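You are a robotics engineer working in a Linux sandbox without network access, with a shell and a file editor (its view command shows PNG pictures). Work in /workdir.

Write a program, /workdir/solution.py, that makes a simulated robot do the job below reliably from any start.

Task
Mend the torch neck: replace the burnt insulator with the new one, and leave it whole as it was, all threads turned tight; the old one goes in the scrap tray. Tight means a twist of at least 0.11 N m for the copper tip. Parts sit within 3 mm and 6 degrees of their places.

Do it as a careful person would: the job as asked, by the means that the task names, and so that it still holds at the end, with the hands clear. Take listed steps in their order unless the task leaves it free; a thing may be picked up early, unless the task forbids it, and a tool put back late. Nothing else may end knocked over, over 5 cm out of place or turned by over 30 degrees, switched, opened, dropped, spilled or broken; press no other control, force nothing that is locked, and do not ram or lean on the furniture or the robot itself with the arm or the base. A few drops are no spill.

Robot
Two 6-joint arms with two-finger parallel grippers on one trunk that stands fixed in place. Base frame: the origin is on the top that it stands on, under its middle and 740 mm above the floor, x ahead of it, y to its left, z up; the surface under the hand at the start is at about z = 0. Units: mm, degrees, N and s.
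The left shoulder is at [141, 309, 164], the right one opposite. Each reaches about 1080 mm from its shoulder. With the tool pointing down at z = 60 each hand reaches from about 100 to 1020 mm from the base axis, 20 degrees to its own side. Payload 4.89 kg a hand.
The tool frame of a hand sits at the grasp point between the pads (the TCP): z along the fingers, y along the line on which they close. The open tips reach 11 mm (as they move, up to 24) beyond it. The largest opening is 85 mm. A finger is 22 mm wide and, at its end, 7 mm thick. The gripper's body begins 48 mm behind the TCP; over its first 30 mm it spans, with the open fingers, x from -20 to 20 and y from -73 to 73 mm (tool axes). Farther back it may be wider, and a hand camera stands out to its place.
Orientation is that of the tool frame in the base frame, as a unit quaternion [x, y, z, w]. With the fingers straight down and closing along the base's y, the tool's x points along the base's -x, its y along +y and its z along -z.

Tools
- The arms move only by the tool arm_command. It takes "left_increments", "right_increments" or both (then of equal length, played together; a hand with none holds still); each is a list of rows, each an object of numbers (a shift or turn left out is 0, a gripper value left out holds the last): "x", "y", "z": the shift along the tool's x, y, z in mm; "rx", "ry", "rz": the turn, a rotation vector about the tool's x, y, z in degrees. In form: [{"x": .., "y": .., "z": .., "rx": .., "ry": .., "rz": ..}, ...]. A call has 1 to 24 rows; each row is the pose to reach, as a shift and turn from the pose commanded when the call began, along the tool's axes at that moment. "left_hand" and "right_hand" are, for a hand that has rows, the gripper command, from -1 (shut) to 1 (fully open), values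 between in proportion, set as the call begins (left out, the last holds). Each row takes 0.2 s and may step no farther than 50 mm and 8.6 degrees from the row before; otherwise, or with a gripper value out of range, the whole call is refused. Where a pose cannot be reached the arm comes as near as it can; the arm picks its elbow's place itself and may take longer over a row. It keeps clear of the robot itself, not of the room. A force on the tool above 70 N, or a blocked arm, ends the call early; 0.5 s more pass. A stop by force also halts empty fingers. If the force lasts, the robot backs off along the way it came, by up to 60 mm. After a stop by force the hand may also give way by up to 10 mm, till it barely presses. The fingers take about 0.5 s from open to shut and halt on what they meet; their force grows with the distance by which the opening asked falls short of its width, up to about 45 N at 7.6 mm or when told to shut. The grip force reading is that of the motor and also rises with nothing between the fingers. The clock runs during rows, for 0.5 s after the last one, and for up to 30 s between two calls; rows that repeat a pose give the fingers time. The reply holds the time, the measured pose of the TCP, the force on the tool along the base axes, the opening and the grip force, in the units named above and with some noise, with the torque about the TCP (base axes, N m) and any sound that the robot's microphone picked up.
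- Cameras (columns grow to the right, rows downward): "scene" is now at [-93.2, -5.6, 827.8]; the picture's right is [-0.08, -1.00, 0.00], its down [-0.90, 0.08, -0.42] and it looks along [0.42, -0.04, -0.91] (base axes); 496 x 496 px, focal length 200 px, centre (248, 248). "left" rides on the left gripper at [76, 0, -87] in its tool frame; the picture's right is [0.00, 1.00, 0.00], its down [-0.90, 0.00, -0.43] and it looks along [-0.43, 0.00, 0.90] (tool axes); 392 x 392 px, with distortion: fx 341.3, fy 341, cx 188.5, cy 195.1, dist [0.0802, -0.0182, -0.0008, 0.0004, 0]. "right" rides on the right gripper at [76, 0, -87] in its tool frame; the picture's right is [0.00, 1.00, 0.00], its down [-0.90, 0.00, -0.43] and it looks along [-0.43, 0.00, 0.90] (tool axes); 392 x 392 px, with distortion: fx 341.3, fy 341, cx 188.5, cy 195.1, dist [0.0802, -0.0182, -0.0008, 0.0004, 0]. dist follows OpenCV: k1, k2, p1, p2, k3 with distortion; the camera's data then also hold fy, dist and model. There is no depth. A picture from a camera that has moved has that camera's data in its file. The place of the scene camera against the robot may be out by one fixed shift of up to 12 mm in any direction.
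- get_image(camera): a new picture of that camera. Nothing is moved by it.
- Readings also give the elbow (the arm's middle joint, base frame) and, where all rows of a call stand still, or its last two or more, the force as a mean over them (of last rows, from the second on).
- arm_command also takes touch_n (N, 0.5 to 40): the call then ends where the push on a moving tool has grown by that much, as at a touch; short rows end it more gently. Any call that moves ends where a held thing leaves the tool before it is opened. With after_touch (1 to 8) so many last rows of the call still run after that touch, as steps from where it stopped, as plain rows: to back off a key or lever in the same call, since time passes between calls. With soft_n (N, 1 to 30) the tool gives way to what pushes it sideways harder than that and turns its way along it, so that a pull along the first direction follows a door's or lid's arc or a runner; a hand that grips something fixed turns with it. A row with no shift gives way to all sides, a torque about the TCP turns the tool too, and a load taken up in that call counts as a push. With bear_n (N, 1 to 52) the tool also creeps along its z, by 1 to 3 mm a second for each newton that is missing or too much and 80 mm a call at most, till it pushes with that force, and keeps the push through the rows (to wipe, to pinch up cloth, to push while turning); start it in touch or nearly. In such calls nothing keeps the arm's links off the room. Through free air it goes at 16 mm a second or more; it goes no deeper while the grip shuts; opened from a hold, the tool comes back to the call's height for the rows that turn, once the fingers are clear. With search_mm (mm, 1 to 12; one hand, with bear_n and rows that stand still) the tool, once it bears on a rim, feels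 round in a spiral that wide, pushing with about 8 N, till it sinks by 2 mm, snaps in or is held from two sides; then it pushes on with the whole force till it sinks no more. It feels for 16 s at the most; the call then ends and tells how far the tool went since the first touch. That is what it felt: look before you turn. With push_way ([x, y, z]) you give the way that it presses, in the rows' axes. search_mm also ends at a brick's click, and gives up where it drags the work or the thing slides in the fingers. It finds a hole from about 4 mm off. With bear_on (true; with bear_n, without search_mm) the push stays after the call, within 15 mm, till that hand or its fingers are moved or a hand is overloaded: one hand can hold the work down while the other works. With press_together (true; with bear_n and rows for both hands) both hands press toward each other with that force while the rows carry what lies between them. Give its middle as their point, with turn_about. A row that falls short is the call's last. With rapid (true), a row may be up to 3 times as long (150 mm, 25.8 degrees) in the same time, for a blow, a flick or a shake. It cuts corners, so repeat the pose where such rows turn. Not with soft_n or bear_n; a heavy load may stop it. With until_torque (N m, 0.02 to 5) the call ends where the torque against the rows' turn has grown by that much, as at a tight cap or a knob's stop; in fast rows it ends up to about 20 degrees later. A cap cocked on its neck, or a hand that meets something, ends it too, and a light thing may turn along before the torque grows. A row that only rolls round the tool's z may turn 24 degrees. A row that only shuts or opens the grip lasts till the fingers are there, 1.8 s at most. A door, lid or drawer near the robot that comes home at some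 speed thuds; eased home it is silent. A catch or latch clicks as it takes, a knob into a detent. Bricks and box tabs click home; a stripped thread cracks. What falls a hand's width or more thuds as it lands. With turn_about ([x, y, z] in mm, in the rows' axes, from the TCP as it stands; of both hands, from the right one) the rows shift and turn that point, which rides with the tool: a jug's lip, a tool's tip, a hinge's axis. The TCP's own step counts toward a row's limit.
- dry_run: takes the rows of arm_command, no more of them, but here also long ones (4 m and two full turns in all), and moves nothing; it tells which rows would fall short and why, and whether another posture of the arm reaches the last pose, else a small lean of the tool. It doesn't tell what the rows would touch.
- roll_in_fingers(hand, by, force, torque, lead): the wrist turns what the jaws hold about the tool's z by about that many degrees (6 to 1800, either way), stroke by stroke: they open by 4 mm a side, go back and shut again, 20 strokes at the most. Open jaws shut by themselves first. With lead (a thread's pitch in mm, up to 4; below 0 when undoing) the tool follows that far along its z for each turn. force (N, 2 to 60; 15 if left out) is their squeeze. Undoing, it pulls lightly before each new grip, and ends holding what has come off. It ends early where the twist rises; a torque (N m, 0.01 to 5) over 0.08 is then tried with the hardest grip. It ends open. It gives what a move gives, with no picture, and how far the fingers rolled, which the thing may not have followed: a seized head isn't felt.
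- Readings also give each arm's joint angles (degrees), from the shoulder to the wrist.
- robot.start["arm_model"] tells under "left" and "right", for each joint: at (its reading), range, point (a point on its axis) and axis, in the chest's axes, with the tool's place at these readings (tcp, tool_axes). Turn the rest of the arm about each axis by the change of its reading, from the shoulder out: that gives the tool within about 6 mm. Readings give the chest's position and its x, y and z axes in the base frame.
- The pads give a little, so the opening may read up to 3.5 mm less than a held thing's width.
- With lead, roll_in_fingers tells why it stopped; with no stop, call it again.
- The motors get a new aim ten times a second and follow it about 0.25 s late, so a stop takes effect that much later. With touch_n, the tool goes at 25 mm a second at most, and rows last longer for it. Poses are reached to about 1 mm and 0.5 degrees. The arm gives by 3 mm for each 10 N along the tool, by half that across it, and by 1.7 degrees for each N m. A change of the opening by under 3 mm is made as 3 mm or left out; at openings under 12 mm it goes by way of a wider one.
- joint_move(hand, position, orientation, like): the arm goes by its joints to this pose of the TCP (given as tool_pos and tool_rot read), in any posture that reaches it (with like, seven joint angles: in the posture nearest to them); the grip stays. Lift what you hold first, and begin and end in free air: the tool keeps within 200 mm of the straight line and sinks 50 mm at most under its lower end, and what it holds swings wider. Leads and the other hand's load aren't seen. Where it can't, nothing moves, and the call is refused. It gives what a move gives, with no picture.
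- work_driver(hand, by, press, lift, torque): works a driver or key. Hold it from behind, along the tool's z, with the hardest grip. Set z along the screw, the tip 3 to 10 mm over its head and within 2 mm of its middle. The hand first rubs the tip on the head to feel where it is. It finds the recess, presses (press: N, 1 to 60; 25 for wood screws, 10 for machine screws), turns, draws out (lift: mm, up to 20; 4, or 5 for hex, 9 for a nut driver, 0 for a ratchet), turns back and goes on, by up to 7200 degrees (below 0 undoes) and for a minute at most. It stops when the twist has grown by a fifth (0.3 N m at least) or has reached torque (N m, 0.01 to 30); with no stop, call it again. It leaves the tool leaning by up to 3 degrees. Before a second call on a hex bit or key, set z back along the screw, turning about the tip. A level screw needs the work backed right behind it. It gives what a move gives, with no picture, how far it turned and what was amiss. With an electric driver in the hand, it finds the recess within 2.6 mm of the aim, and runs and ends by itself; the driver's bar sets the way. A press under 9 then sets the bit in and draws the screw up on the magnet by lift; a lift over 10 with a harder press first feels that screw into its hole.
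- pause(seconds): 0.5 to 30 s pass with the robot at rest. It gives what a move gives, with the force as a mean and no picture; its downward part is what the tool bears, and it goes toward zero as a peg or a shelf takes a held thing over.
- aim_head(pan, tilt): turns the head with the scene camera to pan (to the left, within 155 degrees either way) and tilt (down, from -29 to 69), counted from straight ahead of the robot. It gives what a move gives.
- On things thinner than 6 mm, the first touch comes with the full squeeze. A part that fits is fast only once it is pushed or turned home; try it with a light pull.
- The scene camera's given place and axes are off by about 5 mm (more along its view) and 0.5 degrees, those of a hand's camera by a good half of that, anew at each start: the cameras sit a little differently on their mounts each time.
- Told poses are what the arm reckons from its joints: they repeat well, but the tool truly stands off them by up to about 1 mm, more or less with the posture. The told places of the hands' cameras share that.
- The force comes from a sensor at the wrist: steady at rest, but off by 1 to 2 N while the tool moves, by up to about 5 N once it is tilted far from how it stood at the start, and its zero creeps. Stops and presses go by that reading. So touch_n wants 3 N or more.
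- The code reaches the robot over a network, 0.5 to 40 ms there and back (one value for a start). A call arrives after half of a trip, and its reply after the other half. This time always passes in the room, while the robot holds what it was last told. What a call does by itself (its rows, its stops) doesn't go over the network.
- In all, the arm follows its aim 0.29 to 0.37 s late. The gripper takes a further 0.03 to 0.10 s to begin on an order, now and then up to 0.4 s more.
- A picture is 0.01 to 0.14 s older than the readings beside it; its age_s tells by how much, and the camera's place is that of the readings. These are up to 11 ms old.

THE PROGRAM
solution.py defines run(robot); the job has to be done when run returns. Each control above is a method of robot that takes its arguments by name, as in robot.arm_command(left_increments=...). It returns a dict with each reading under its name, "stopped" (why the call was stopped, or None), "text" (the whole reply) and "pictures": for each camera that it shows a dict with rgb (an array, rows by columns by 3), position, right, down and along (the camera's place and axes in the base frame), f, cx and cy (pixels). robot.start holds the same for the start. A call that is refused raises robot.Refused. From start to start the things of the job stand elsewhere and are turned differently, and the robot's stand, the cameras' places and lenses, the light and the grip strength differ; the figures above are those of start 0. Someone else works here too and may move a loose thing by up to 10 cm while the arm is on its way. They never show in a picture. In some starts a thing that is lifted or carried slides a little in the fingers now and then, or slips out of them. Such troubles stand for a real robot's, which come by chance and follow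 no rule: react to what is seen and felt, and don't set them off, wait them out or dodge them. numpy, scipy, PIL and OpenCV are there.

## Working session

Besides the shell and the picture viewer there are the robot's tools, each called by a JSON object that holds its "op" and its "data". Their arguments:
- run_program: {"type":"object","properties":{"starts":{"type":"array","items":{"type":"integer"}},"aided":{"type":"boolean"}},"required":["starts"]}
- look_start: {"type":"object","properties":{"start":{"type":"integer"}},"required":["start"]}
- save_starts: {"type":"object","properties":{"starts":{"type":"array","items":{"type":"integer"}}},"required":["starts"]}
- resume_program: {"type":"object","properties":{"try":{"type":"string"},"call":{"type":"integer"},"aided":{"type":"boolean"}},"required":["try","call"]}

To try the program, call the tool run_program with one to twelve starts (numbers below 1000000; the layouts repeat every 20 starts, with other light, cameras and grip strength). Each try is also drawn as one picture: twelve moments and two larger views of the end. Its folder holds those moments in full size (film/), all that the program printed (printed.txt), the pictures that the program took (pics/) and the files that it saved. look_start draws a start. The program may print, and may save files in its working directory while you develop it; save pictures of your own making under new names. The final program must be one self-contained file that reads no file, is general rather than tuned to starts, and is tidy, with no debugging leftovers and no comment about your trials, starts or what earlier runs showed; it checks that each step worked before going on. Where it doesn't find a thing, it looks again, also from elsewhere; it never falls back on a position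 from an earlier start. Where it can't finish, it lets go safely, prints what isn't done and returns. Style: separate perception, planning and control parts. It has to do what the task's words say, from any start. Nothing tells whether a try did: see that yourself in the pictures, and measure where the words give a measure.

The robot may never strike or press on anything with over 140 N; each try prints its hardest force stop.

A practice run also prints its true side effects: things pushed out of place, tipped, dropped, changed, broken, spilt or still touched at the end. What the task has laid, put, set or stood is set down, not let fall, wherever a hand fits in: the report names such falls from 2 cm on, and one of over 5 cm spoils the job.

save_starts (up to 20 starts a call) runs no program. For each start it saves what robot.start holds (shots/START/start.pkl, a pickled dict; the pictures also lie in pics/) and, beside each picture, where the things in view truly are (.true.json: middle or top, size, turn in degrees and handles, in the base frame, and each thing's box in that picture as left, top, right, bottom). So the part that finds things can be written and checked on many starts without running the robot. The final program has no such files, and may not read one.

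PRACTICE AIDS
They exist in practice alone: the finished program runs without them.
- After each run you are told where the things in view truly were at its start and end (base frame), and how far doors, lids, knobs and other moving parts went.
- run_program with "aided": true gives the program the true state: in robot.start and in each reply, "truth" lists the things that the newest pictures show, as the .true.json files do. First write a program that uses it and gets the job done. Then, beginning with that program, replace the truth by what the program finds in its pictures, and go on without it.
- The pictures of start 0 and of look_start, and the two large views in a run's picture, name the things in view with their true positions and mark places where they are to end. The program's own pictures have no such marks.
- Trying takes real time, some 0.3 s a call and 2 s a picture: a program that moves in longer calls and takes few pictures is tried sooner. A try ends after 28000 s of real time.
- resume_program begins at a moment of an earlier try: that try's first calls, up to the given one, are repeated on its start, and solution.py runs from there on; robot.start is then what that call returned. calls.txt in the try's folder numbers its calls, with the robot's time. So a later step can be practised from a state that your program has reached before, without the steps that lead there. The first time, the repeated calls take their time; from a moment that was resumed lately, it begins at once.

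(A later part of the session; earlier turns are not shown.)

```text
MOVED copper nozzle [235. 210.] [234. 211.]
      exact [-0.2 -0.3 -0.6] [-0.2 -0.3 -0.6] aim [-0.4 -0.6  0. ]
   look pregrip copper nozzle rel [-0.2 -0.3 -9.6] tilt 0 yaw -90.0 gap 48.5 t 260.7
grip 262.3 [234.1 211.   44.9] F [ 0.6 -0.4  0.4] Tz 0.01 gap 27.9 j6 62.8 
   look grip copper nozzle rel [-0.1  1.  -9.9] tilt 0 yaw -90.0 gap 27.9 t 262.3
   look lifted copper nozzle rel [  0.1   0.  -10. ] tilt 0 yaw -90.0 gap 27.9 t 263.7
      exact [ 0.1 -0.3  0. ] [ 0.1 -0.3  0.1] aim [ 0.2 -0.6  0. ]
   look hover copper nozzle rel [ 0.1  0.7 -9.9] tilt 0 yaw -90.0 gap 27.9 t 267.5
      !! 271.8 ['heard: snap']
pushed 271.8 [255.4  94.6 118.6] F [-0.2  0.1  2.3] Tz -0.03 gap 27.9 j6 55.2 stopped in row 18 (right hand): the force on the tool change
   look end copper nozzle rel [  0.7  -0.4 -90.9] tilt 0 yaw -90.0 gap 50.0 t 273.8
real 270.25171852111816

start 8: the program ran to its end; ended at 168 s after 127 calls; force stops 0; side effects: none; picture: runs/015_start8/film.png
truly, at the start (base frame, mm): copper nozzle middle [305.0, 95.0, 109.0], turned -90.0 degrees; neck scrap top [417.0, -130.0, 4.0], turned -100.0 degrees; leaflet middle [605.0, 318.0, 133.0], turned -74.0 degrees; scrap tray middle [417.0, -130.0, 14.0], turned -100.0 degrees; ball valve lever middle [526.0, -349.0, 48.0], turned to 0.0 degrees (shut 90.0, open 0.0); ball valve middle [520.0, -335.0, 22.0], turned -65.0 degrees
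truly, at the end (base frame, mm): new insulator middle [305.0, 95.0, 82.0], turned -47.0 degrees; gas diffuser middle [238.0, 116.0, 10.0], turned -130.0 degrees; copper tip middle [399.0, 285.0, 25.0], turned 9.0 degrees; copper nozzle middle [285.0, 211.0, 35.0], turned -90.0 degrees; neck scrap top [417.0, -130.0, 4.0], turned -100.0 degrees; scrap tray middle [417.0, -130.0, 14.0], turned -100.0 degrees; leaflet middle [605.0, 318.0, 133.0], turned -74.0 degrees
truly, parts that move: ball valve lever turns from 90 (shut) to 0 (open) degrees: 0 at the start, 0 to 0 on the way, 0 at the end
 burnt insulator rel [  0.   -0.2 -17.7] tilt 0 yaw -90.0 gap 22.0 t 127.3
   look lifted burnt insulator rel [  0.   -0.1 -17.9] tilt 0 yaw -90.0 gap 22.0 t 128.4
      exact [ 0.3  0.8 -0.5] [-0.6  0.7 -0.5] aim [0.7 0.5 0. ]
   look hover burnt insulator rel [  0.4  -0.3 -16.5] tilt 0 yaw -62.0 gap 22.0 t 133.3
touch 135.6 [ 416.7 -130.7   28.8] F [0.  0.  1.6] Tz -0.02 gap 22.0 j6 22.2 stopped in row 5 (right hand): the force on the tool changed
   look approach new insulator rel [ -0.2   0.6 -78. ] tilt 0 yaw -48.0 gap 42.3 t 140.0
      exact [0.2 0.3 0.6] [-0.4 -0.4  0.5] aim [0.4 0.6 0. ]
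   look pregrip new insulator rel [ -0.4  -0.4 -17.5] tilt 0 yaw -48.0 gap 42.7 t 143.7
grip 145.4 [323.4   7.3  25.6] F [-0.1  0.2  0.6] Tz -0.02 gap 21.3 j6 43.0 
   look grip new insulator rel [ -0.4  -0.3 -17.6] tilt 0 yaw -47.0 gap 21.3 t 145.4
   look lifted new insulator rel [ -0.8   0.2 -17.5] tilt 0 yaw -47.0 gap 21.3 t 146.7
      exact [ 0.   0.4 -0.1] [ 0.2 -0.6  0.1] aim [0.  0.8 0. ]
   look hover new insulator rel [ -0.8  -0.6 -17.9] tilt 0 yaw -47.0 gap 21.3 t 150.6
touch 153.4 [305.3  95.6  99.7] F [ 0.  -0.2  1. ] Tz -0.03 gap 21.3 j6 51.1 stopped in row 10 (right hand): the force on the tool change
   look on new insulator rel [ -0.3  -0.5 -17.6] tilt 0 yaw -47.0 gap 38.5 t 154.4
   look approach gas diffuser rel [  0.3   0.3 -77.6] tilt 0 yaw -90.0 gap 38.5 t 157.4
      exact [0.4 0.1 0.2] [0.4 0.1 0.1] aim [0.8 0.2 0. ]
   look pregrip gas diffuser rel [  0.4   0.1 -16.9] tilt 0 yaw -90.0 gap 38.5 t 161.1
grip 162.2 [195.5 115.   26.1] F [-0.2  0.2  0.2] Tz -0.02 gap 18.9 j6 61.7 
   look grip gas diffuser rel [ -0.5   0.  -17.1] tilt 0 yaw -90.0 gap 18.9 t 162.2
   look lifted gas diffuser rel [ -0.3   0.2 -16.6] tilt 0 yaw -90.0 gap 18.9 t 163.4
      !! 164.7 ['heard: thud', 'stopped in row 4 (right hand): the held thing left the tool; the commanded pose is now the measured one']
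   left at [304.9  95.2 145.3] target [305.  95. 142.] from [195.5 115.  150. ]
   look hover gas diffuser rel [ -66.9   20.8 -135.3] tilt 90 yaw -130.0 gap 0.0 t 164.7
LOST gas diffuser 164.7 [304.9  95.2 145.3] F [-0.4  0.2  0. ] Tz -0.02 gap 0.0 j6 50.9 stopped in row 4 (right hand): the held thing left the tool;
   look lost gas diffuser rel [ -66.6   21.1 -220.3] tilt 90 yaw -130.0 gap 85.0 t 168.3
{'name': 'gas diffuser', 'centre': [238.0, 116.0, 10.0], 'size': [19.0, 19.0, 18.0], 'yaw': -130.0, 'tilt': 90, 'foot_top_z': [-3.0, 22.0]}
real 171.1555633544922

start 9: the program ran to its end; ended at 277 s after 204 calls; force stops 0; side effects: none; picture: runs/015_start9/film.png
truly, at the start (base frame, mm): copper nozzle middle [255.0, 95.0, 109.0], turned -90.0 degrees; neck scrap top [266.0, -88.0, 4.0], turned -124.0 degrees; leaflet middle [583.0, 230.0, 133.0], turned -84.0 degrees; scrap tray middle [266.0, -88.0, 14.0], turned -124.0 degrees
truly, at the end (base frame, mm): copper tip middle [255.0, 95.0, 121.0], turned -52.0 degrees; copper nozzle middle [255.0, 95.0, 109.0], turned -90.0 degrees; neck scrap top [266.0, -88.0, 4.0], turned -124.0 degrees; scrap tray middle [266.0, -88.0, 14.0], turned -124.0 degrees; leaflet middle [583.0, 230.0, 133.0], turned -84.0 degrees
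truly, parts that move: ball valve lever turns from 90 (shut) to 0 (open) degrees: 0 at the start, 0 to 0 on the way, 0 at the end
5.3 stopped in row 3 (right hand): the force on the tool changed
   look in copper tip rel [  0.2   0.2 -17.3] tilt 0 yaw 11.0 gap 14.8 t 194.0
back 196.6 [254.9  94.8 144.1] F [ 0.8 -0.1 -0.3] Tz -0.22 gap 14.8 j6 -149.9 
screw 200.2 [255.3  94.6 143.1] F [ 0.7  0.4 -0.2] Tz -0.01 gap 14.8 j6 149.8 
 pull 201.4 [255.3  94.6 143.1] F [ 0.5  0.5 -5.9] Tz -0.03 gap 14.8 j6 149.7 
   look screw copper tip rel [ -0.3   0.4 -17.1] tilt 0 yaw 74.0 gap 14.8 t 201.4
screw 209.4 [255.3  94.9 142.7] F [ 0.  -0.4 -0.4] Tz -0.02 gap 14.8 j6 150.2 
   look screw copper tip rel [ -0.3   0.1 -17.7] tilt 0 yaw 133.0 gap 14.8 t 209.4
screw 217.1 [255.3  94.9 141.3] F [ 0.4 -0.5  0. ] Tz 0.0 gap 14.8 j6 150.1 
   look screw copper tip rel [ -0.3   0.1 -17.3] tilt 0 yaw -167.0 gap 14.8 t 217.1
screw 224.7 [255.4  94.7 140. ] F [ 0.3 -0.1 -0.2] Tz -0.03 gap 14.8 j6 150.1 
   look screw copper tip rel [ -0.4   0.3 -17. ] tilt 0 yaw -107.0 gap 14.8 t 224.7
screw 232.4 [255.4  95.  139. ] F [ 0.5  0.1 -0.1] Tz -0.01 gap 14.8 j6 149.9 
   look screw copper tip rel [ -0.4   0.  -17. ] tilt 0 yaw -47.0 gap 14.8 t 232.4
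screw 240.2 [255.3  94.8 138.3] F [ 0.5 -0.1  0.1] Tz -0.03 gap 14.8 j6 150.2 
   look screw copper tip rel [ -0.3   0.2 -17.3] tilt 0 yaw 13.0 gap 14.8 t 240.2
screw 247.9 [255.4  95.2 137.7] F [ 1.1  0.2 -0.1] Tz 0.21 gap 14.8 j6 149.5 
   look screw copper tip rel [ -0.4  -0.2 -16.7] tilt 0 yaw -51.0 gap 14.8 t 247.9
screw 255.6 [255.4  94.7 136.6] F [ 1.  -0.2  0.3] Tz 0.17 gap 14.8 j6 149.6 
   look screw copper tip rel [ -0.4   0.3 -15.6] tilt 0 yaw -52.0 gap 14.8 t 255.6
   look approach copper nozzle rel [  0.    0.2 -69.4] tilt 0 yaw -90.0 gap 48.4 t 260.6
      exact [0.6 0.1 0. ] [-0.3 -0.2 -0.1] aim [ 0.3 -0.1  0. ]
   look pregrip copper nozzle rel [-0.3 -0.2 -9.1] tilt 0 yaw -90.0 gap 48.4 t 263.9
grip 265.0 [235.2 210.1  44.1] F [ 0.3 -0.3 -0.1] Tz -0.01 gap 28.0 j6 62.3 
   look grip copper nozzle rel [-0.2 -0.1 -9.1] tilt 0 yaw -90.0 gap 28.0 t 265.0
   look lifted copper nozzle rel [-0.7  0.2 -9.4] tilt 0 yaw -90.0 gap 28.0 t 266.4
      exact [-0.6  0.1  0.1] [ 0.2  0.2 -0.3] aim [-0.3  0.3  0. ]
   look hover copper nozzle rel [-0.8  0.2 -9.3] tilt 0 yaw -90.0 gap 28.0 t 270.1
      !! 274.6 ['heard: snap']
pushed 274.6 [255.4  94.9 118.2] F [ 0.2 -0.9  0.7] Tz 0.02 gap 28.0 j6 54.8 stopped in row 18 (right hand): the force on the tool change
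   look end copper nozzle rel [  0.2  -0.5 -91. ] tilt 0 yaw -90.0 gap 50.0 t 276.6
real 282.851713180542

start 10: the program ran to its end; ended at 34 s after 27 calls; force stops 0; side effects: none; picture: runs/015_start10/film.png
truly, at the start (base frame, mm): copper nozzle middle [305.0, 45.0, 109.0], turned -90.0 degrees; neck scrap top [376.0, -127.0, 4.0], turned 126.0 degrees; leaflet middle [582.0, 298.0, 133.0], turned -77.0 degrees; ball valve lever middle [526.0, -399.0, 48.0], turned to 0.0 degrees (shut 90.0, open 0.0); ball valve middle [520.0, -385.0, 22.0], turned -65.0 degrees; scrap tray middle [376.0, -127.0, 14.0], turned 126.0 degrees
truly, at the end (base frame, mm): gas diffuser middle [305.0, 45.0, 99.0], turned -90.0 degrees; copper tip middle [305.0, 45.0, 121.0], turned -90.0 degrees; copper nozzle middle [277.0, 162.0, 14.0], turned 6.0 degrees; burnt insulator middle [305.0, 45.0, 82.0], turned -90.0 degrees; neck scrap top [376.0, -127.0, 4.0], turned 126.0 degrees; leaflet middle [582.0, 298.0, 133.0], turned -77.0 degrees; scrap tray middle [376.0, -127.0, 14.0], turned 126.0 degrees
truly, parts that move: ball valve lever turns from 90 (shut) to 0 (open) degrees: 0 at the start, 0 to 0 on the way, 0 at the end
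[-117.0, -0.1, 0.0, 60.5, 60.2, 90.0, -57.1] [-20.3 872.7 540.5] [65.9, 423.0, 589.0]
spots [array([285., 160.]), array([195.,  65.]), array([200., 165.]), array([415., 135.])] ins [198. -52.] tray [ 376. -127.]
      exact [0.6 0.4 0.4] [-0.5  0.2  0.4] aim [ 0.1 -0.5  0. ]
grip 25.3 [305.2  45.2 117.8] F [0.7 0.2 0.9] Tz 0.01 gap 28.0 j6 47.6 
   look grip copper nozzle rel [-0.2 -0.2 -8.8] tilt 0 yaw -90.0 gap 28.0 t 25.3
      !! 27.1 ['heard: pop']
pulled 27.1 [305.4  45.1 147.2] F [-0.1  0.1 -0.7] Tz 0.0 gap 28.0 j6 47.6 
   look lifted copper nozzle rel [-0.5 -0.1 -8.2] tilt 0 yaw -90.0 gap 28.0 t 28.2
      !! 29.9 ['heard: thud', 'stopped in row 5 (right hand): the held thing left the tool; the commanded pose is now the measured one']
   left at [284.7 160.4 152.1] target [285. 160.  55.] from [305.4  45.1 205. ]
   look hover copper nozzle rel [  -4.7    0.6 -137.1] tilt 92 yaw 10.0 gap 0.0 t 29.9
LOST copper nozzle 29.9 [284.7 160.4 152.1] F [0.2 0.  0.1] Tz 0.03 gap 0.0 j6 56.6 stopped in row 5 (right hand): the held thing left the tool;
   look lost copper nozzle rel [  -7.8    1.4 -216. ] tilt 90 yaw 6.0 gap 85.2 t 33.5
{'name': 'copper nozzle', 'centre': [277.0, 162.0, 14.0], 'size': [28.0, 28.0, 70.0], 'yaw': 6.0, 'tilt': 90, 'foot_top_z': [-6.0, 34.0]}
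real 39.201606035232544

start 11: the program ran to its end; ended at 110 s after 60 calls; force stops 0; side effects: none; picture: runs/015_start11/film.png
truly, at the start (base frame, mm): new insulator middle [252.0, 12.0, 8.0], turned -52.0 degrees; copper nozzle middle [155.0, 95.0, 109.0], turned -90.0 degrees; neck scrap top [172.0, -95.0, 4.0], turned 93.0 degrees; leaflet middle [416.0, 356.0, 133.0], turned -76.0 degrees
truly, at the end (base frame, mm): new insulator middle [252.0, 12.0, 8.0], turned -52.0 degrees; copper tip middle [243.0, 260.0, 20.0], turned -18.0 degrees; copper nozzle middle [134.0, 210.0, 35.0], turned -90.0 degrees; neck scrap top [172.0, -95.0, 4.0], turned 93.0 degrees; leaflet middle [416.0, 356.0, 133.0], turned -76.0 degrees; scrap tray middle [172.0, -95.0, 14.0], turned 93.0 degrees
[-116.8, -0.1, 0.0, 60.6, 60.5, 89.9, -56.8] [-19.  873.6 539.8] [66.0, 422.9, 588.9]
spots [array([135., 210.]), array([265., 185.]), array([345., -25.])] ins [252.  12.] tray [172. -95.]
      exact [0.4 0.1 0.2] [-0.5 -0.9  0.2] aim [0.  0.3 0. ]
grip 25.6 [155.4  94.9 117.8] F [-0.1 -3.3  1.3] Tz 0.01 gap 28.1 j6 64.8 
   look grip copper nozzle rel [-0.4  0.1 -8.8] tilt 0 yaw -90.0 gap 28.1 t 25.6
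      !! 27.4 ['heard: pop']
pulled 27.4 [155.2  94.9 144.6] F [-0.2 -0.2 -1.9] Tz 0.0 gap 28.1 j6 64.8 
   look lifted copper nozzle rel [-0.5 -0.1 -8.5] tilt 0 yaw -90.0 gap 28.1 t 28.5
      exact [-0.3  0.   0. ] [0.8 0.  0.6] aim [-0.6  0.1  0. ]
   look hover copper nozzle rel [-0.2  0.  -8.4] tilt 0 yaw -90.0 gap 28.1 t 33.3
touch 34.8 [134.  209.8  43.6] F [ 0.  -0.6  1. ] Tz 0.02 gap 28.1 j6 71.2 stopped in row 5 (right hand): the force on the tool changed
   look stack copper tip rel [ -0.5   0.  -83.8] tilt 0 yaw -90.0 gap 48.0 t 38.0
      exact [-0.8 -0.2  0.6] [-0.8 -0.1  0.6] aim [-0.2 -0.4  0. ]
undo 47.3 [154.8  94.7 134.4] F [-0.6  0.6 -0.2] Tz -0.01 gap 14.8 j6 -150.0 
undo 55.1 [154.8  94.8 135.6] F [-4.   0.7 -0.3] Tz -0.01 gap 14.8 j6 -150.1 
undo 63.4 [154.8  94.8 136.4] F [-4.1  0.2  0.4] Tz 0.0 gap 14.8 j6 -150.0 
undo 71.2 [154.9  94.9 137.3] F [-3.4  0.6 -0.2] Tz -0.01 gap 14.8 j6 -150.0 
undo 79.1 [155.   94.8 138.3] F [-3.5  0.7  0.2] Tz -0.01 gap 14.8 j6 -150.0 
undo 88.7 [155.  95. 140.] F [0.1 0.9 0. ] Tz -0.01 gap 14.8 j6 -150.0 
undo 97.9 [155.2  94.8 140.4] F [-0.2  0.2 -0.1] Tz 0.02 gap 14.8 j6 -149.9 
   look grip copper tip rel [ -0.3   0.4 -13.4] tilt 0 yaw -153.0 gap 14.8 t 99.3
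   look lifted copper tip rel [  0.9   0.6 -13.5] tilt 1 yaw 62.0 gap 14.8 t 103.3
      !! 106.0 ['stopped in row 10 (right hand): the held thing left the tool; the commanded pose is now the measured one']
   left at [251.1 285.4  60. ] target [250. 285.  60.] from [155.1  94.4 165. ]
   look hover copper tip rel [ -8.1 -25.4 -40. ] tilt 90 yaw -18.0 gap 0.0 t 106.0
LOST copper tip 106.0 [251.1 285.4  60. ] F [-0.2  0.2  0.1] Tz 0.02 gap 0.0 j6 -6.0 stopped in row 10 (right hand): the held thing left the tool
   look lost copper tip rel [  -7.8  -25.6 -209.7] tilt 90 yaw -18.0 gap 85.2 t 110.1
{'name': 'copper tip', 'centre': [243.0, 260.0, 20.0], 'size': [15.0, 15.0, 40.0], 'yaw': -18.0, 'tilt': 90, 'foot_top_z': [10.0, 29.0]}
real 112.41648530960083

start 12: the program ran to its end; ended at 277 s after 190 calls; force stops 0; side effects: none; picture: runs/015_start12/film.png
truly, at the start (base frame, mm): copper nozzle middle [255.0, 45.0, 109.0], turned -90.0 degrees; neck scrap top [329.0, -92.0, 4.0], turned -42.0 degrees; leaflet middle [600.0, 236.0, 133.0], turned -94.0 degrees; ball valve lever middle [476.0, -399.0, 48.0], turned to 0.0 degrees (shut 90.0, open 0.0); ball valve middle [470.0, -385.0, 22.0], turned -65.0 degrees; scrap tray middle [329.0, -92.0, 14.0], turned -42.0 degrees
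truly, at the end (base frame, mm): copper tip middle [255.0, 45.0, 121.0], turned -54.0 degrees; copper nozzle middle [255.0, 45.0, 109.0], turned -90.0 degrees; burnt insulator middle [328.0, -94.0, 12.0], turned -89.0 degrees; neck scrap top [329.0, -92.0, 4.0], turned -42.0 degrees; scrap tray middle [329.0, -92.0, 14.0], turned -42.0 degrees; leaflet middle [600.0, 236.0, 133.0], turned -94.0 degrees
truly, parts that move: ball valve lever turns from 90 (shut) to 0 (open) degrees: 0 at the start, 0 to 0 on the way, 0 at the end
j6 51.6 stopped in row 4 (right hand): the force on the tool changed
   look in copper tip rel [  0.   -0.1 -14.4] tilt 0 yaw 9.0 gap 14.8 t 192.0
back 194.9 [254.5  45.  141.1] F [-0.6  0.3  0.2] Tz -0.2 gap 14.8 j6 -149.7 
screw 198.6 [255.2  44.8 139.9] F [-0.6  0.6  0.1] Tz 0.02 gap 14.8 j6 149.8 
 pull 199.9 [255.1  44.8 139.9] F [-0.1  0.8 -6.1] Tz 0.03 gap 14.8 j6 150.3 
   look screw copper tip rel [ -0.1   0.2 -13.9] tilt 0 yaw 70.0 gap 14.8 t 199.9
screw 208.0 [255.1  45.3 139.4] F [-0.5  0.7  0.1] Tz 0.02 gap 14.8 j6 150.2 
   look screw copper tip rel [ -0.1  -0.3 -14.4] tilt 0 yaw 130.0 gap 14.8 t 208.0
screw 215.8 [255.   45.4 137.9] F [-0.7  0.   0.6] Tz 0.04 gap 14.8 j6 150.1 
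   look screw copper tip rel [  0.   -0.4 -13.9] tilt 0 yaw -170.0 gap 14.8 t 215.8
screw 223.6 [255.1  45.1 137.3] F [-0.9  0.2  0.3] Tz 0.02 gap 14.8 j6 150.1 
   look screw copper tip rel [ -0.1  -0.1 -14.3] tilt 0 yaw -110.0 gap 14.8 t 223.6
screw 231.3 [255.1  45.1 136.4] F [-0.9 -0.1  0.3] Tz 0.03 gap 14.8 j6 150.0 
   look screw copper tip rel [ -0.1  -0.1 -14.4] tilt 0 yaw -50.0 gap 14.8 t 231.3
screw 239.1 [254.9  45.1 135. ] F [-0.6  0.2  0.3] Tz 0.03 gap 14.8 j6 150.2 
   look screw copper tip rel [  0.1  -0.1 -14. ] tilt 0 yaw 9.0 gap 14.8 t 239.1
screw 246.8 [254.9  44.9 134.7] F [-0.7 -0.4  0.7] Tz 0.19 gap 14.8 j6 149.9 
   look screw copper tip rel [  0.1   0.1 -13.7] tilt 0 yaw -53.0 gap 14.8 t 246.8
screw 254.6 [255.   44.8 133.6] F [-1.1  0.6  0.5] Tz 0.22 gap 14.8 j6 149.9 
   look screw copper tip rel [  0.    0.2 -12.6] tilt 0 yaw -54.0 gap 14.8 t 254.6
   look approach copper nozzle rel [ -0.3  -0.2 -69.3] tilt 0 yaw -90.0 gap 48.4 t 259.8
      exact [-0.3  0.2 -0.3] [-0.3  0.1 -0.5] aim [-0.6  0.3  0. ]
   look pregrip copper nozzle rel [-0.3  0.1 -9.5] tilt 0 yaw -90.0 gap 48.4 t 263.4
grip 264.7 [234.8 160.3  44.2] F [-0.6 -0.6  0.9] Tz 0.03 gap 27.9 j6 60.4 
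   look grip copper nozzle rel [ 0.2 -0.3 -9.2] tilt 0 yaw -90.0 gap 27.9 t 264.7
   look lifted copper nozzle rel [ 0.4  0.1 -9.5] tilt 0 yaw -90.0 gap 27.9 t 266.2
      exact [-0.1  0.7 -0.5] [ 0.  -0.4 -0.2] aim [-0.1  0.3  0. ]
   look hover copper nozzle rel [ 0.  -0.4 -9.2] tilt 0 yaw -90.0 gap 27.9 t 270.2
      !! 274.6 ['heard: snap']
pushed 274.6 [254.9  45.2 117.9] F [-0.4 -0.5  2. ] Tz 0.03 gap 27.9 j6 51.9 stopped in row 18 (right hand): the force on the tool change
   look end copper nozzle rel [ -0.3   0.  -91.1] tilt 0 yaw -90.0 gap 50.1 t 276.7
real 269.63107919692993
```

```bash
cd /workdir; ls; cat aided1.py; cat lib0.py | head -50; cat mont.py; ls runs | tail -30
```

```text
aided1.py
e1.py
e2.py
e3.py
e4.py
e5.py
e6.py
e7.py
e8.py
lib0.py
mk.sh
mont.py
my
pics
runs
shots
solution.py
start0
import numpy as np, cv2, pickle, time
from scipy.spatial.transform import Rotation as Rot
np.set_printoptions(precision=2, suppress=True)
def down(yaw=0.):
    return Rot.from_euler('z',yaw,degrees=True)*Rot.from_quat([0,1,0,0])
LOG=[]
class Lost(Exception): pass
class Hand:
    def __init__(s,robot,side):
        s.r=robot; s.side=side; s.last=robot.start; s.aim=(s.pos,s.rot); s.yaw=0.
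    @property
    def pos(s): return np.array(s.last[s.side+'_tool_pos'])
    @property
    def rot(s): return Rot.from_quat(s.last[s.side+'_tool_rot'])
    @property
    def force(s): return np.array(s.last[s.side+'_force'])
    @property
    def gap(s): return s.last[s.side+'_finger_gap']
    def send(s,rows,gap=None,**kw):
        rows=np.array(rows,float)
        a={s.side+'_increments':[dict(zip(('x','y','z','rx','ry','rz'),map(float,r))) for r in rows]}
        if gap is not None: a[s.side+'_hand']=float(np.clip(gap/42.5-1,-1,1))
        s.last=s.r.arm_command(**a,**kw)
        ex=[l for l in s.last['text'].split('\n') if not l.startswith(('left','right','chest','head','time')) and 'changed by as much' not in l]
        if ex: print('      !!',s.last['time'],ex)
        if s.last['stopped'] or 'bear_n' in kw or 'soft_n' in kw: s.aim=(s.pos,s.rot)
        else:
            p,R=s.aim; s.aim=(p+R.apply(rows[-1,:3]),R*Rot.from_rotvec(rows[-1,3:],degrees=True))
        return s.last
    def path(s,pts,yaw=None,gap=None,step=45.,hold=0,first=0,**kw):
        p0,R0=s.aim; yaw=s.yaw if yaw is None else yaw
        dy=yaw-s.yaw
        fix=((R0*Rot.from_rotvec([0,0,-dy],degrees=True)).inv()*down(yaw)).as_rotvec(degrees=True)
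        P=[]; a=p0
        L=sum(np.linalg.norm(np.array(b,float)-np.array(a_,float)) for a_,b in zip([p0]+list(pts[:-1]),pts))
        if abs(dy)>1:
            step=min(step,max(L,1e-3)/np.ceil(abs(dy)/(22 if L<3 else 8))*1.0001)
        for b in pts:
            b=np.array(b,float); n=int(max(1,np.ceil(np.linalg.norm(b-a)/step)))
            P+=[a+(b-a)*(i+1)/n for i in range(n)]; a=b
        if L<1e-2: P=[a]*int(max(1,np.ceil(abs(dy)/22)))
        n=len(P); poses=[(p0,R0)]*first
        for i,p in enumerate(P):
            f=(i+1)/n
            poses.append((p,R0*Rot.from_rotvec([0,0,-dy*f],degrees=True)*Rot.from_rotvec(fix*f,degrees=True)))
        poses+=[poses[-1]]*hold
        for k in range(0,len(poses),24):
            pa,Ra=s.aim
            rows=[np.r_[Ra.inv().apply(p-pa),(Ra.inv()*R).as_rotvec(degrees=True)] for p,R in poses[k:k+24]]
            r=s.send(rows,gap if k==0 else None,**kw)
            if r['stopped']: break
        s.yaw=yaw
        if r['stopped'] and 'left the tool' in r['stopped']: print('   left at',s.pos,'target',pts[-1],'from',p0)
        if np.linalg.norm(s.pos-s.aim[0])>12: print('SHORT',s.pos,s.aim[0],r['text']); raise Lost()
        return r
    def go(s,p,**kw): return s.path([p],**kw)
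    def exact(s,p,pre=(),**kw):
        p=np.array(p,float)
        if s.path(list(pre)+[p],hold=2,**kw)['stopped']: return
        e0=p-s.pos
        for _ in range(2):
            e=p-s.pos
            if np.abs(e[:2]).max()<0.25: break
            s.go(s.aim[0]+e*[1,1,0],hold=1)
        print('      exact',e0,p-s.pos,'aim',s.aim[0]-p)
    def grip(s,gap): return s.send([np.zeros(6)],gap)
    def say(s,tag):
        r=s.last;k=s.side
        print(tag,r['time'],s.pos,'F',s.force,'Tz',r[k+'_wrist_torque'][2],'gap',s.gap,'j6',r[k+'_joint angles'][-1],(r['stopped'] or '')[:60])
    def look(s,tag,name=None):
        g=s.r.get_image(camera=s.side); T={t['name']:t for t in g.get('truth',[])}
        LOG.append(dict(tag=tag,pic=g['pictures'][s.side],pos=s.pos,rot=s.rot.as_quat(),gap=s.gap,truth=T,time=s.last['time']))
        if name in T:
            t=T[name]; print('   look',tag,name,'rel',np.array(t['centre'])-s.pos,'tilt',t['tilt'],'yaw',t['yaw'],'gap',s.gap,'t',s.last['time'])
        elif name: print('   look',tag,name,'NOT SEEN','gap',s.gap)
        return T
def park(L):
    b=np.array([60.,420]); d=L.pos[:2]-b; a0=np.arctan2(d[1],d[0]); a1=np.radians(100)
    pts=[np.r_[b+np.interp(f,[0,.3],[np.linalg.norm(d),460])*np.array([np.cos(a0+(a1-a0)*f),np.sin(a0+(a1-a0)*f)]),np.interp(f,[0,.2],[L.pos[2],540])] for f in np.linspace(0,1,6)[1:]]
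    L.path(pts,yaw=60,step=49); print(L.last['left_joint angles'],L.pos,L.last['left_elbow'])
def job(robot):
    H=Hand(robot,'right'); L=Hand(robot,'left')
    park(L); H.last=L.last
    g=robot.get_image(camera='scene'); LOG.append(dict(tag='scene',pic=g['pictures']['scene'],truth={t['name']:t for t in g['truth']}))
    T={t['name']:t for t in robot.start['truth']}
    c=np.array(T['copper nozzle']['centre'][:2]); at=lambda xy,z:np.r_[xy,z]
    H.go(at(c+[-40,-60],380),gap=85); T.update(H.look('over'))
    H.go(at(c,290),yaw=90); T.update(H.look('cal90'))
    H.go(at(c,190),hold=1); T.update(H.look('cal90'))
    H.go(at(c,190),yaw=180,hold=1); T.update(H.look('cal180'))
    H.go(at(c,190),yaw=-90,hold=1); T.update(H.look('cal-90'))
    H.go(at(c,190),yaw=0,hold=1); T.update(H.look('cal0'))
    tray=np.array(T['neck scrap']['top'][:2]); ins=np.array(T['new insulator']['centre'][:2]) if 'new insulator' in T else np.array([0,0])
    rack=c+[95,190]
    spots=[]
    for d in [(-20,115),(-110,20),(-105,120),(-110,-80),(0,-115),(30,110),(110,90),(120,150),(40,110),(170,60),(-20,-110),(130,-130),(190,-120)]:
        p=c+d
        if p[0]>130 and np.linalg.norm(p-[60,420])>215 and np.linalg.norm(p-tray)>135 and np.linalg.norm(p-ins)>75 and all(np.linalg.norm(p-q)>75 for q in spots): spots.append(p)
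    print('spots',spots,'ins',ins,'tray',tray)
    def check(name,w):
        if abs(H.gap-w)>2.5:
            H.say('LOST '+name); H.last=robot.pause(seconds=2); H.aim=(H.pos,H.rot); H.go(at(H.pos[:2],230),gap=85); T=H.look('lost',name); print(T.get(name)); raise Lost()
    def carry(name,w,xy,z,zc,pre=()):
        H.path(list(pre)+[at(H.pos[:2],zc)]); H.look('lifted',name); check(name,w)
        H.exact(at(xy,z),pre=[at(xy,zc)]); T=H.look('hover',name); check(name,w); return T
    def down_to(z,f=4):
        H.go(at(H.aim[0][:2],z),touch_n=f,step=5); H.say('touch')
    def pick(name,w,xy,z,zc):
        H.go(at(H.pos[:2],zc)); H.path([at(xy,zc),at(xy,z+60)],gap=w+20,hold=1); T=H.look('approach',name)
        if name in T: 
            q=np.array(T[name]['centre'][:2])
            if np.linalg.norm(q-xy)>1: print('MOVED',name,xy,q); xy=q; H.go(at(xy,z+60))
        H.exact(at(xy,z)); T=H.look('pregrip',name)
        if name in T and np.linalg.norm(np.array(T[name]['centre'][:2])-xy)>1.5:
            print('MOVED late',name,xy,T[name]['centre']); return pick(name,w,np.array(T[name]['centre'][:2]),z,zc)
        H.grip(0); H.say('grip'); H.look('grip',name)
    # nozzle
    H.exact(at(c,118),gap=48); H.grip(0); H.say('grip'); H.look('grip','copper nozzle')
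    H.go(at(c,145),step=6); H.say('pulled')
    carry('copper nozzle',28,spots[0],55,205); down_to(30); H.grip(48)
    # tip
    H.path([at(spots[0],205),at(c,205)]); H.look('stack','copper tip')
    j6=H.last['right_joint angles'][-1]; y0=H.yaw+j6-150
    H.go(H.aim[0],yaw=y0,gap=26); H.exact(at(c,134)); z=134
    for k in range(9):
        H.path([at(H.aim[0][:2],z+1.04)],yaw=y0+300,gap=0,first=1); z+=1.04; H.say('undo')
        H.go(at(H.aim[0][:2],z+1.5),hold=2) if k>=4 else 0
        if k>=4 and H.force[2]>-1.5: break
        H.path([at(H.aim[0][:2],z)],yaw=y0,gap=24,first=1)
    H.look('grip','copper tip'); H.go(at(H.aim[0][:2],165)); ry=70 if c[0]<220 else 0; H.go(H.aim[0],yaw=ry)
    carry('copper tip',15,rack,60,165); down_to(30)
    if H.pos[2]>41: H.send([np.zeros(6)]*2,bear_n=6,search_mm=4); H.say('search')
    zr=H.pos[2]; rack=H.pos[:2]; H.grip(35); H.look('racked','copper tip')
    # rings
    H.go(at(rack,160)); H.go(at(c,160),yaw=0); pick('gas diffuser',19,c,116,160); carry('gas diffuser',19,spots[1],35,150); down_to(15); H.grip(38)
    pick('burnt insulator',22,c,100,150); T=carry('burnt insulator',22,tray,70,150)
    if np.linalg.norm(np.array(T['neck scrap']['top'][:2])-tray)>2:
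        print('MOVED tray',T['neck scrap']); tray=np.array(T['neck scrap']['top'][:2]); H.go(at(tray,70))
    H.go(at(tray,40)); down_to(15); H.grip(38)
    for name,w,xy,zs in (('new insulator',22,ins,100),('gas diffuser',19,spots[1],116)):
        pick(name,w,xy,26,150); carry(name,w,c,142,150); down_to(zs-6)
        if H.pos[2]>zs+6:
            H.look('stuck',name); H.send([np.zeros(6)]*2,bear_n=6,search_mm=4); H.say('search')
        H.grip(38); H.look('on',name)
    H.go(at(c,165)); H.go(at(c,165),yaw=ry); pick('copper tip',15,rack,zr,165); carry('copper tip',15,c,150,165); down_to(130); H.look('in','copper tip')
    z=H.pos[2]-0.8; H.go(at(H.aim[0][:2],z),yaw=y0+300); H.say('back')
    for k in range(8):
        H.path([at(H.aim[0][:2],z-1.04)],yaw=y0,gap=0,first=1); H.say('screw'); z-=1.04
        if k==0:
            H.go(at(H.aim[0][:2],z+2.3),hold=2); H.say(' pull'); z+=0.8
        T=H.look('screw','copper tip'); z=max(z,134)
        H.path([at(H.aim[0][:2],z)],yaw=y0+300 if k<7 else 0,gap=24,first=1)
    pick('copper nozzle',28,spots[0],44,205); carry('copper nozzle',28,c,195,205)
    H.go(at(H.aim[0][:2],108),touch_n=22,step=5); H.say('pushed'); H.grip(50); H.go(at(c,200)); H.look('end','copper nozzle')
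def run(robot):
    t0=time.time()
    try: job(robot)
    except Lost: pass
    finally:
        pickle.dump(LOG,open('log.pkl','wb')); print('real',time.time()-t0)
import numpy as np, cv2, pickle
from scipy.spatial.transform import Rotation as Rot
np.set_printoptions(precision=2, suppress=True)
CAM_AT=np.array([76.,0,-87]); CAM_AX=np.array([[0,1,0],[-0.903,0,-0.4295],[-0.4295,0,0.903]]).T
def down(yaw=0.):
    return Rot.from_euler('z',yaw,degrees=True)*Rot.from_quat([0,1,0,0])
class Arm:
    def __init__(s,robot,side):
        s.r=robot; s.side=side; s.last=robot.start
    def pose(s):
        return np.array(s.last[s.side+'_tool_pos']), Rot.from_quat(s.last[s.side+'_tool_rot'])
    def cmd(s,rows,grip=None,**kw):
        a={s.side+'_increments':rows}
        if grip is not None: a[s.side+'_hand']=float(grip)
        s.last=s.r.arm_command(**a,**kw); return s.last
    def go(s,p,R=None,grip=None,step=45.,hold=0,**kw):
        for _ in range(5):
            p0,R0=s.pose()
            R1=R0 if R is None else R
            d=R0.inv().apply(np.array(p,float)-p0); w=np.degrees((R0.inv()*R1).as_rotvec())
            n=int(max(1,np.ceil(np.linalg.norm(d)/step),np.ceil(np.linalg.norm(w)/8.)))
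            m=min(n,24-hold)
            rows=[dict(zip(('x','y','z','rx','ry','rz'),map(float,np.r_[d,w]*(i+1)/n))) for i in range(m)]
            rows+=[rows[-1]]*hold
            r=s.cmd(rows,grip,**kw)
            if m==n or r['stopped']: break
        return r
    def show(s,tag=''):
        r=s.last;k=s.side
        print(tag,'t',r['time'],r[k+'_tool_pos'],'F',r[k+'_force'],'T',r[k+'_wrist_torque'],'gap',r[k+'_finger_gap'],'gf',r[k+'_gripper_force'],'j',r[k+'_joint angles'],'stop',r['stopped'])
    def extra(s):
        return [l for l in s.last['text'].split('\n') if not l.startswith(('left_','right_','chest','head','time'))]
def view_pose(target,az,el,dist):
    "camera looks at the target from the azimuth az; el is the downward pitch; the camera is under the fingers"
    a,e=np.radians([az,el])
    al=np.array([np.cos(a)*np.cos(e),np.sin(a)*np.cos(e),-np.sin(e)])
    rt=np.array([-np.sin(a),np.cos(a),0]); dn=np.cross(al,rt)
    R=np.c_[rt,dn,al]@CAM_AX.T
    R=Rot.from_matrix(R)
    return np.array(target)-al*dist-R.apply(CAM_AT),R
def truth(r):
    return {t['name']:t for t in r.get('truth',[])}
def pt(r,keys=('insul','copper','diff')):
    for t in r.get('truth',[]):
        if any(k in t['name'] for k in keys): print('   ',t['name'],t['centre'],t['yaw'],t['tilt'])
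def ray(pic,u,v):
    K=np.array([[pic['f'],0,pic['cx']],[0,pic.get('fy',pic['f']),pic['cy']],[0,0,1]])
    x,y=cv2.undistortPoints(np.array([[[u,v]]],float),K,np.array(pic.get('dist',np.zeros(5)),float))[0,0]
    return x*np.array(pic['right'])+y*np.array(pic['down'])+np.array(pic['along'])
def onz(pic,u,v,z):
import sys,cv2,numpy as np
out,cols,scale,rot=sys.argv[1],int(sys.argv[2]),float(sys.argv[3]),int(sys.argv[4])
ims=[]
for f in sys.argv[5:]:
    im=cv2.imread(f)
    if rot: im=im[::-1,::-1]
    im=cv2.resize(im,(int(392*scale),int(392*scale)),interpolation=cv2.INTER_CUBIC)
    cv2.putText(im,f.split('/')[-3][:14]+' '+f.split('/')[-1][:-4] if f.count('/')>1 else f,(3,14),0,0.45,(0,255,0),1)
    ims.append(im)
while len(ims)%cols: ims.append(ims[0]*0)
cv2.imwrite(out,np.vstack([np.hstack(ims[i:i+cols]) for i in range(0,len(ims),cols)]))
002_start1
003_start6
004_start6
005_start6
006_start6
007_start6
008_start6
009_start6
010_start6
011_start6
012_start5
012_start6
013_start3
014_start0
014_start6
015_start0
015_start1
015_start10
015_start11
015_start12
015_start2
015_start3
015_start4
015_start5
015_start7
015_start8
015_start9
```

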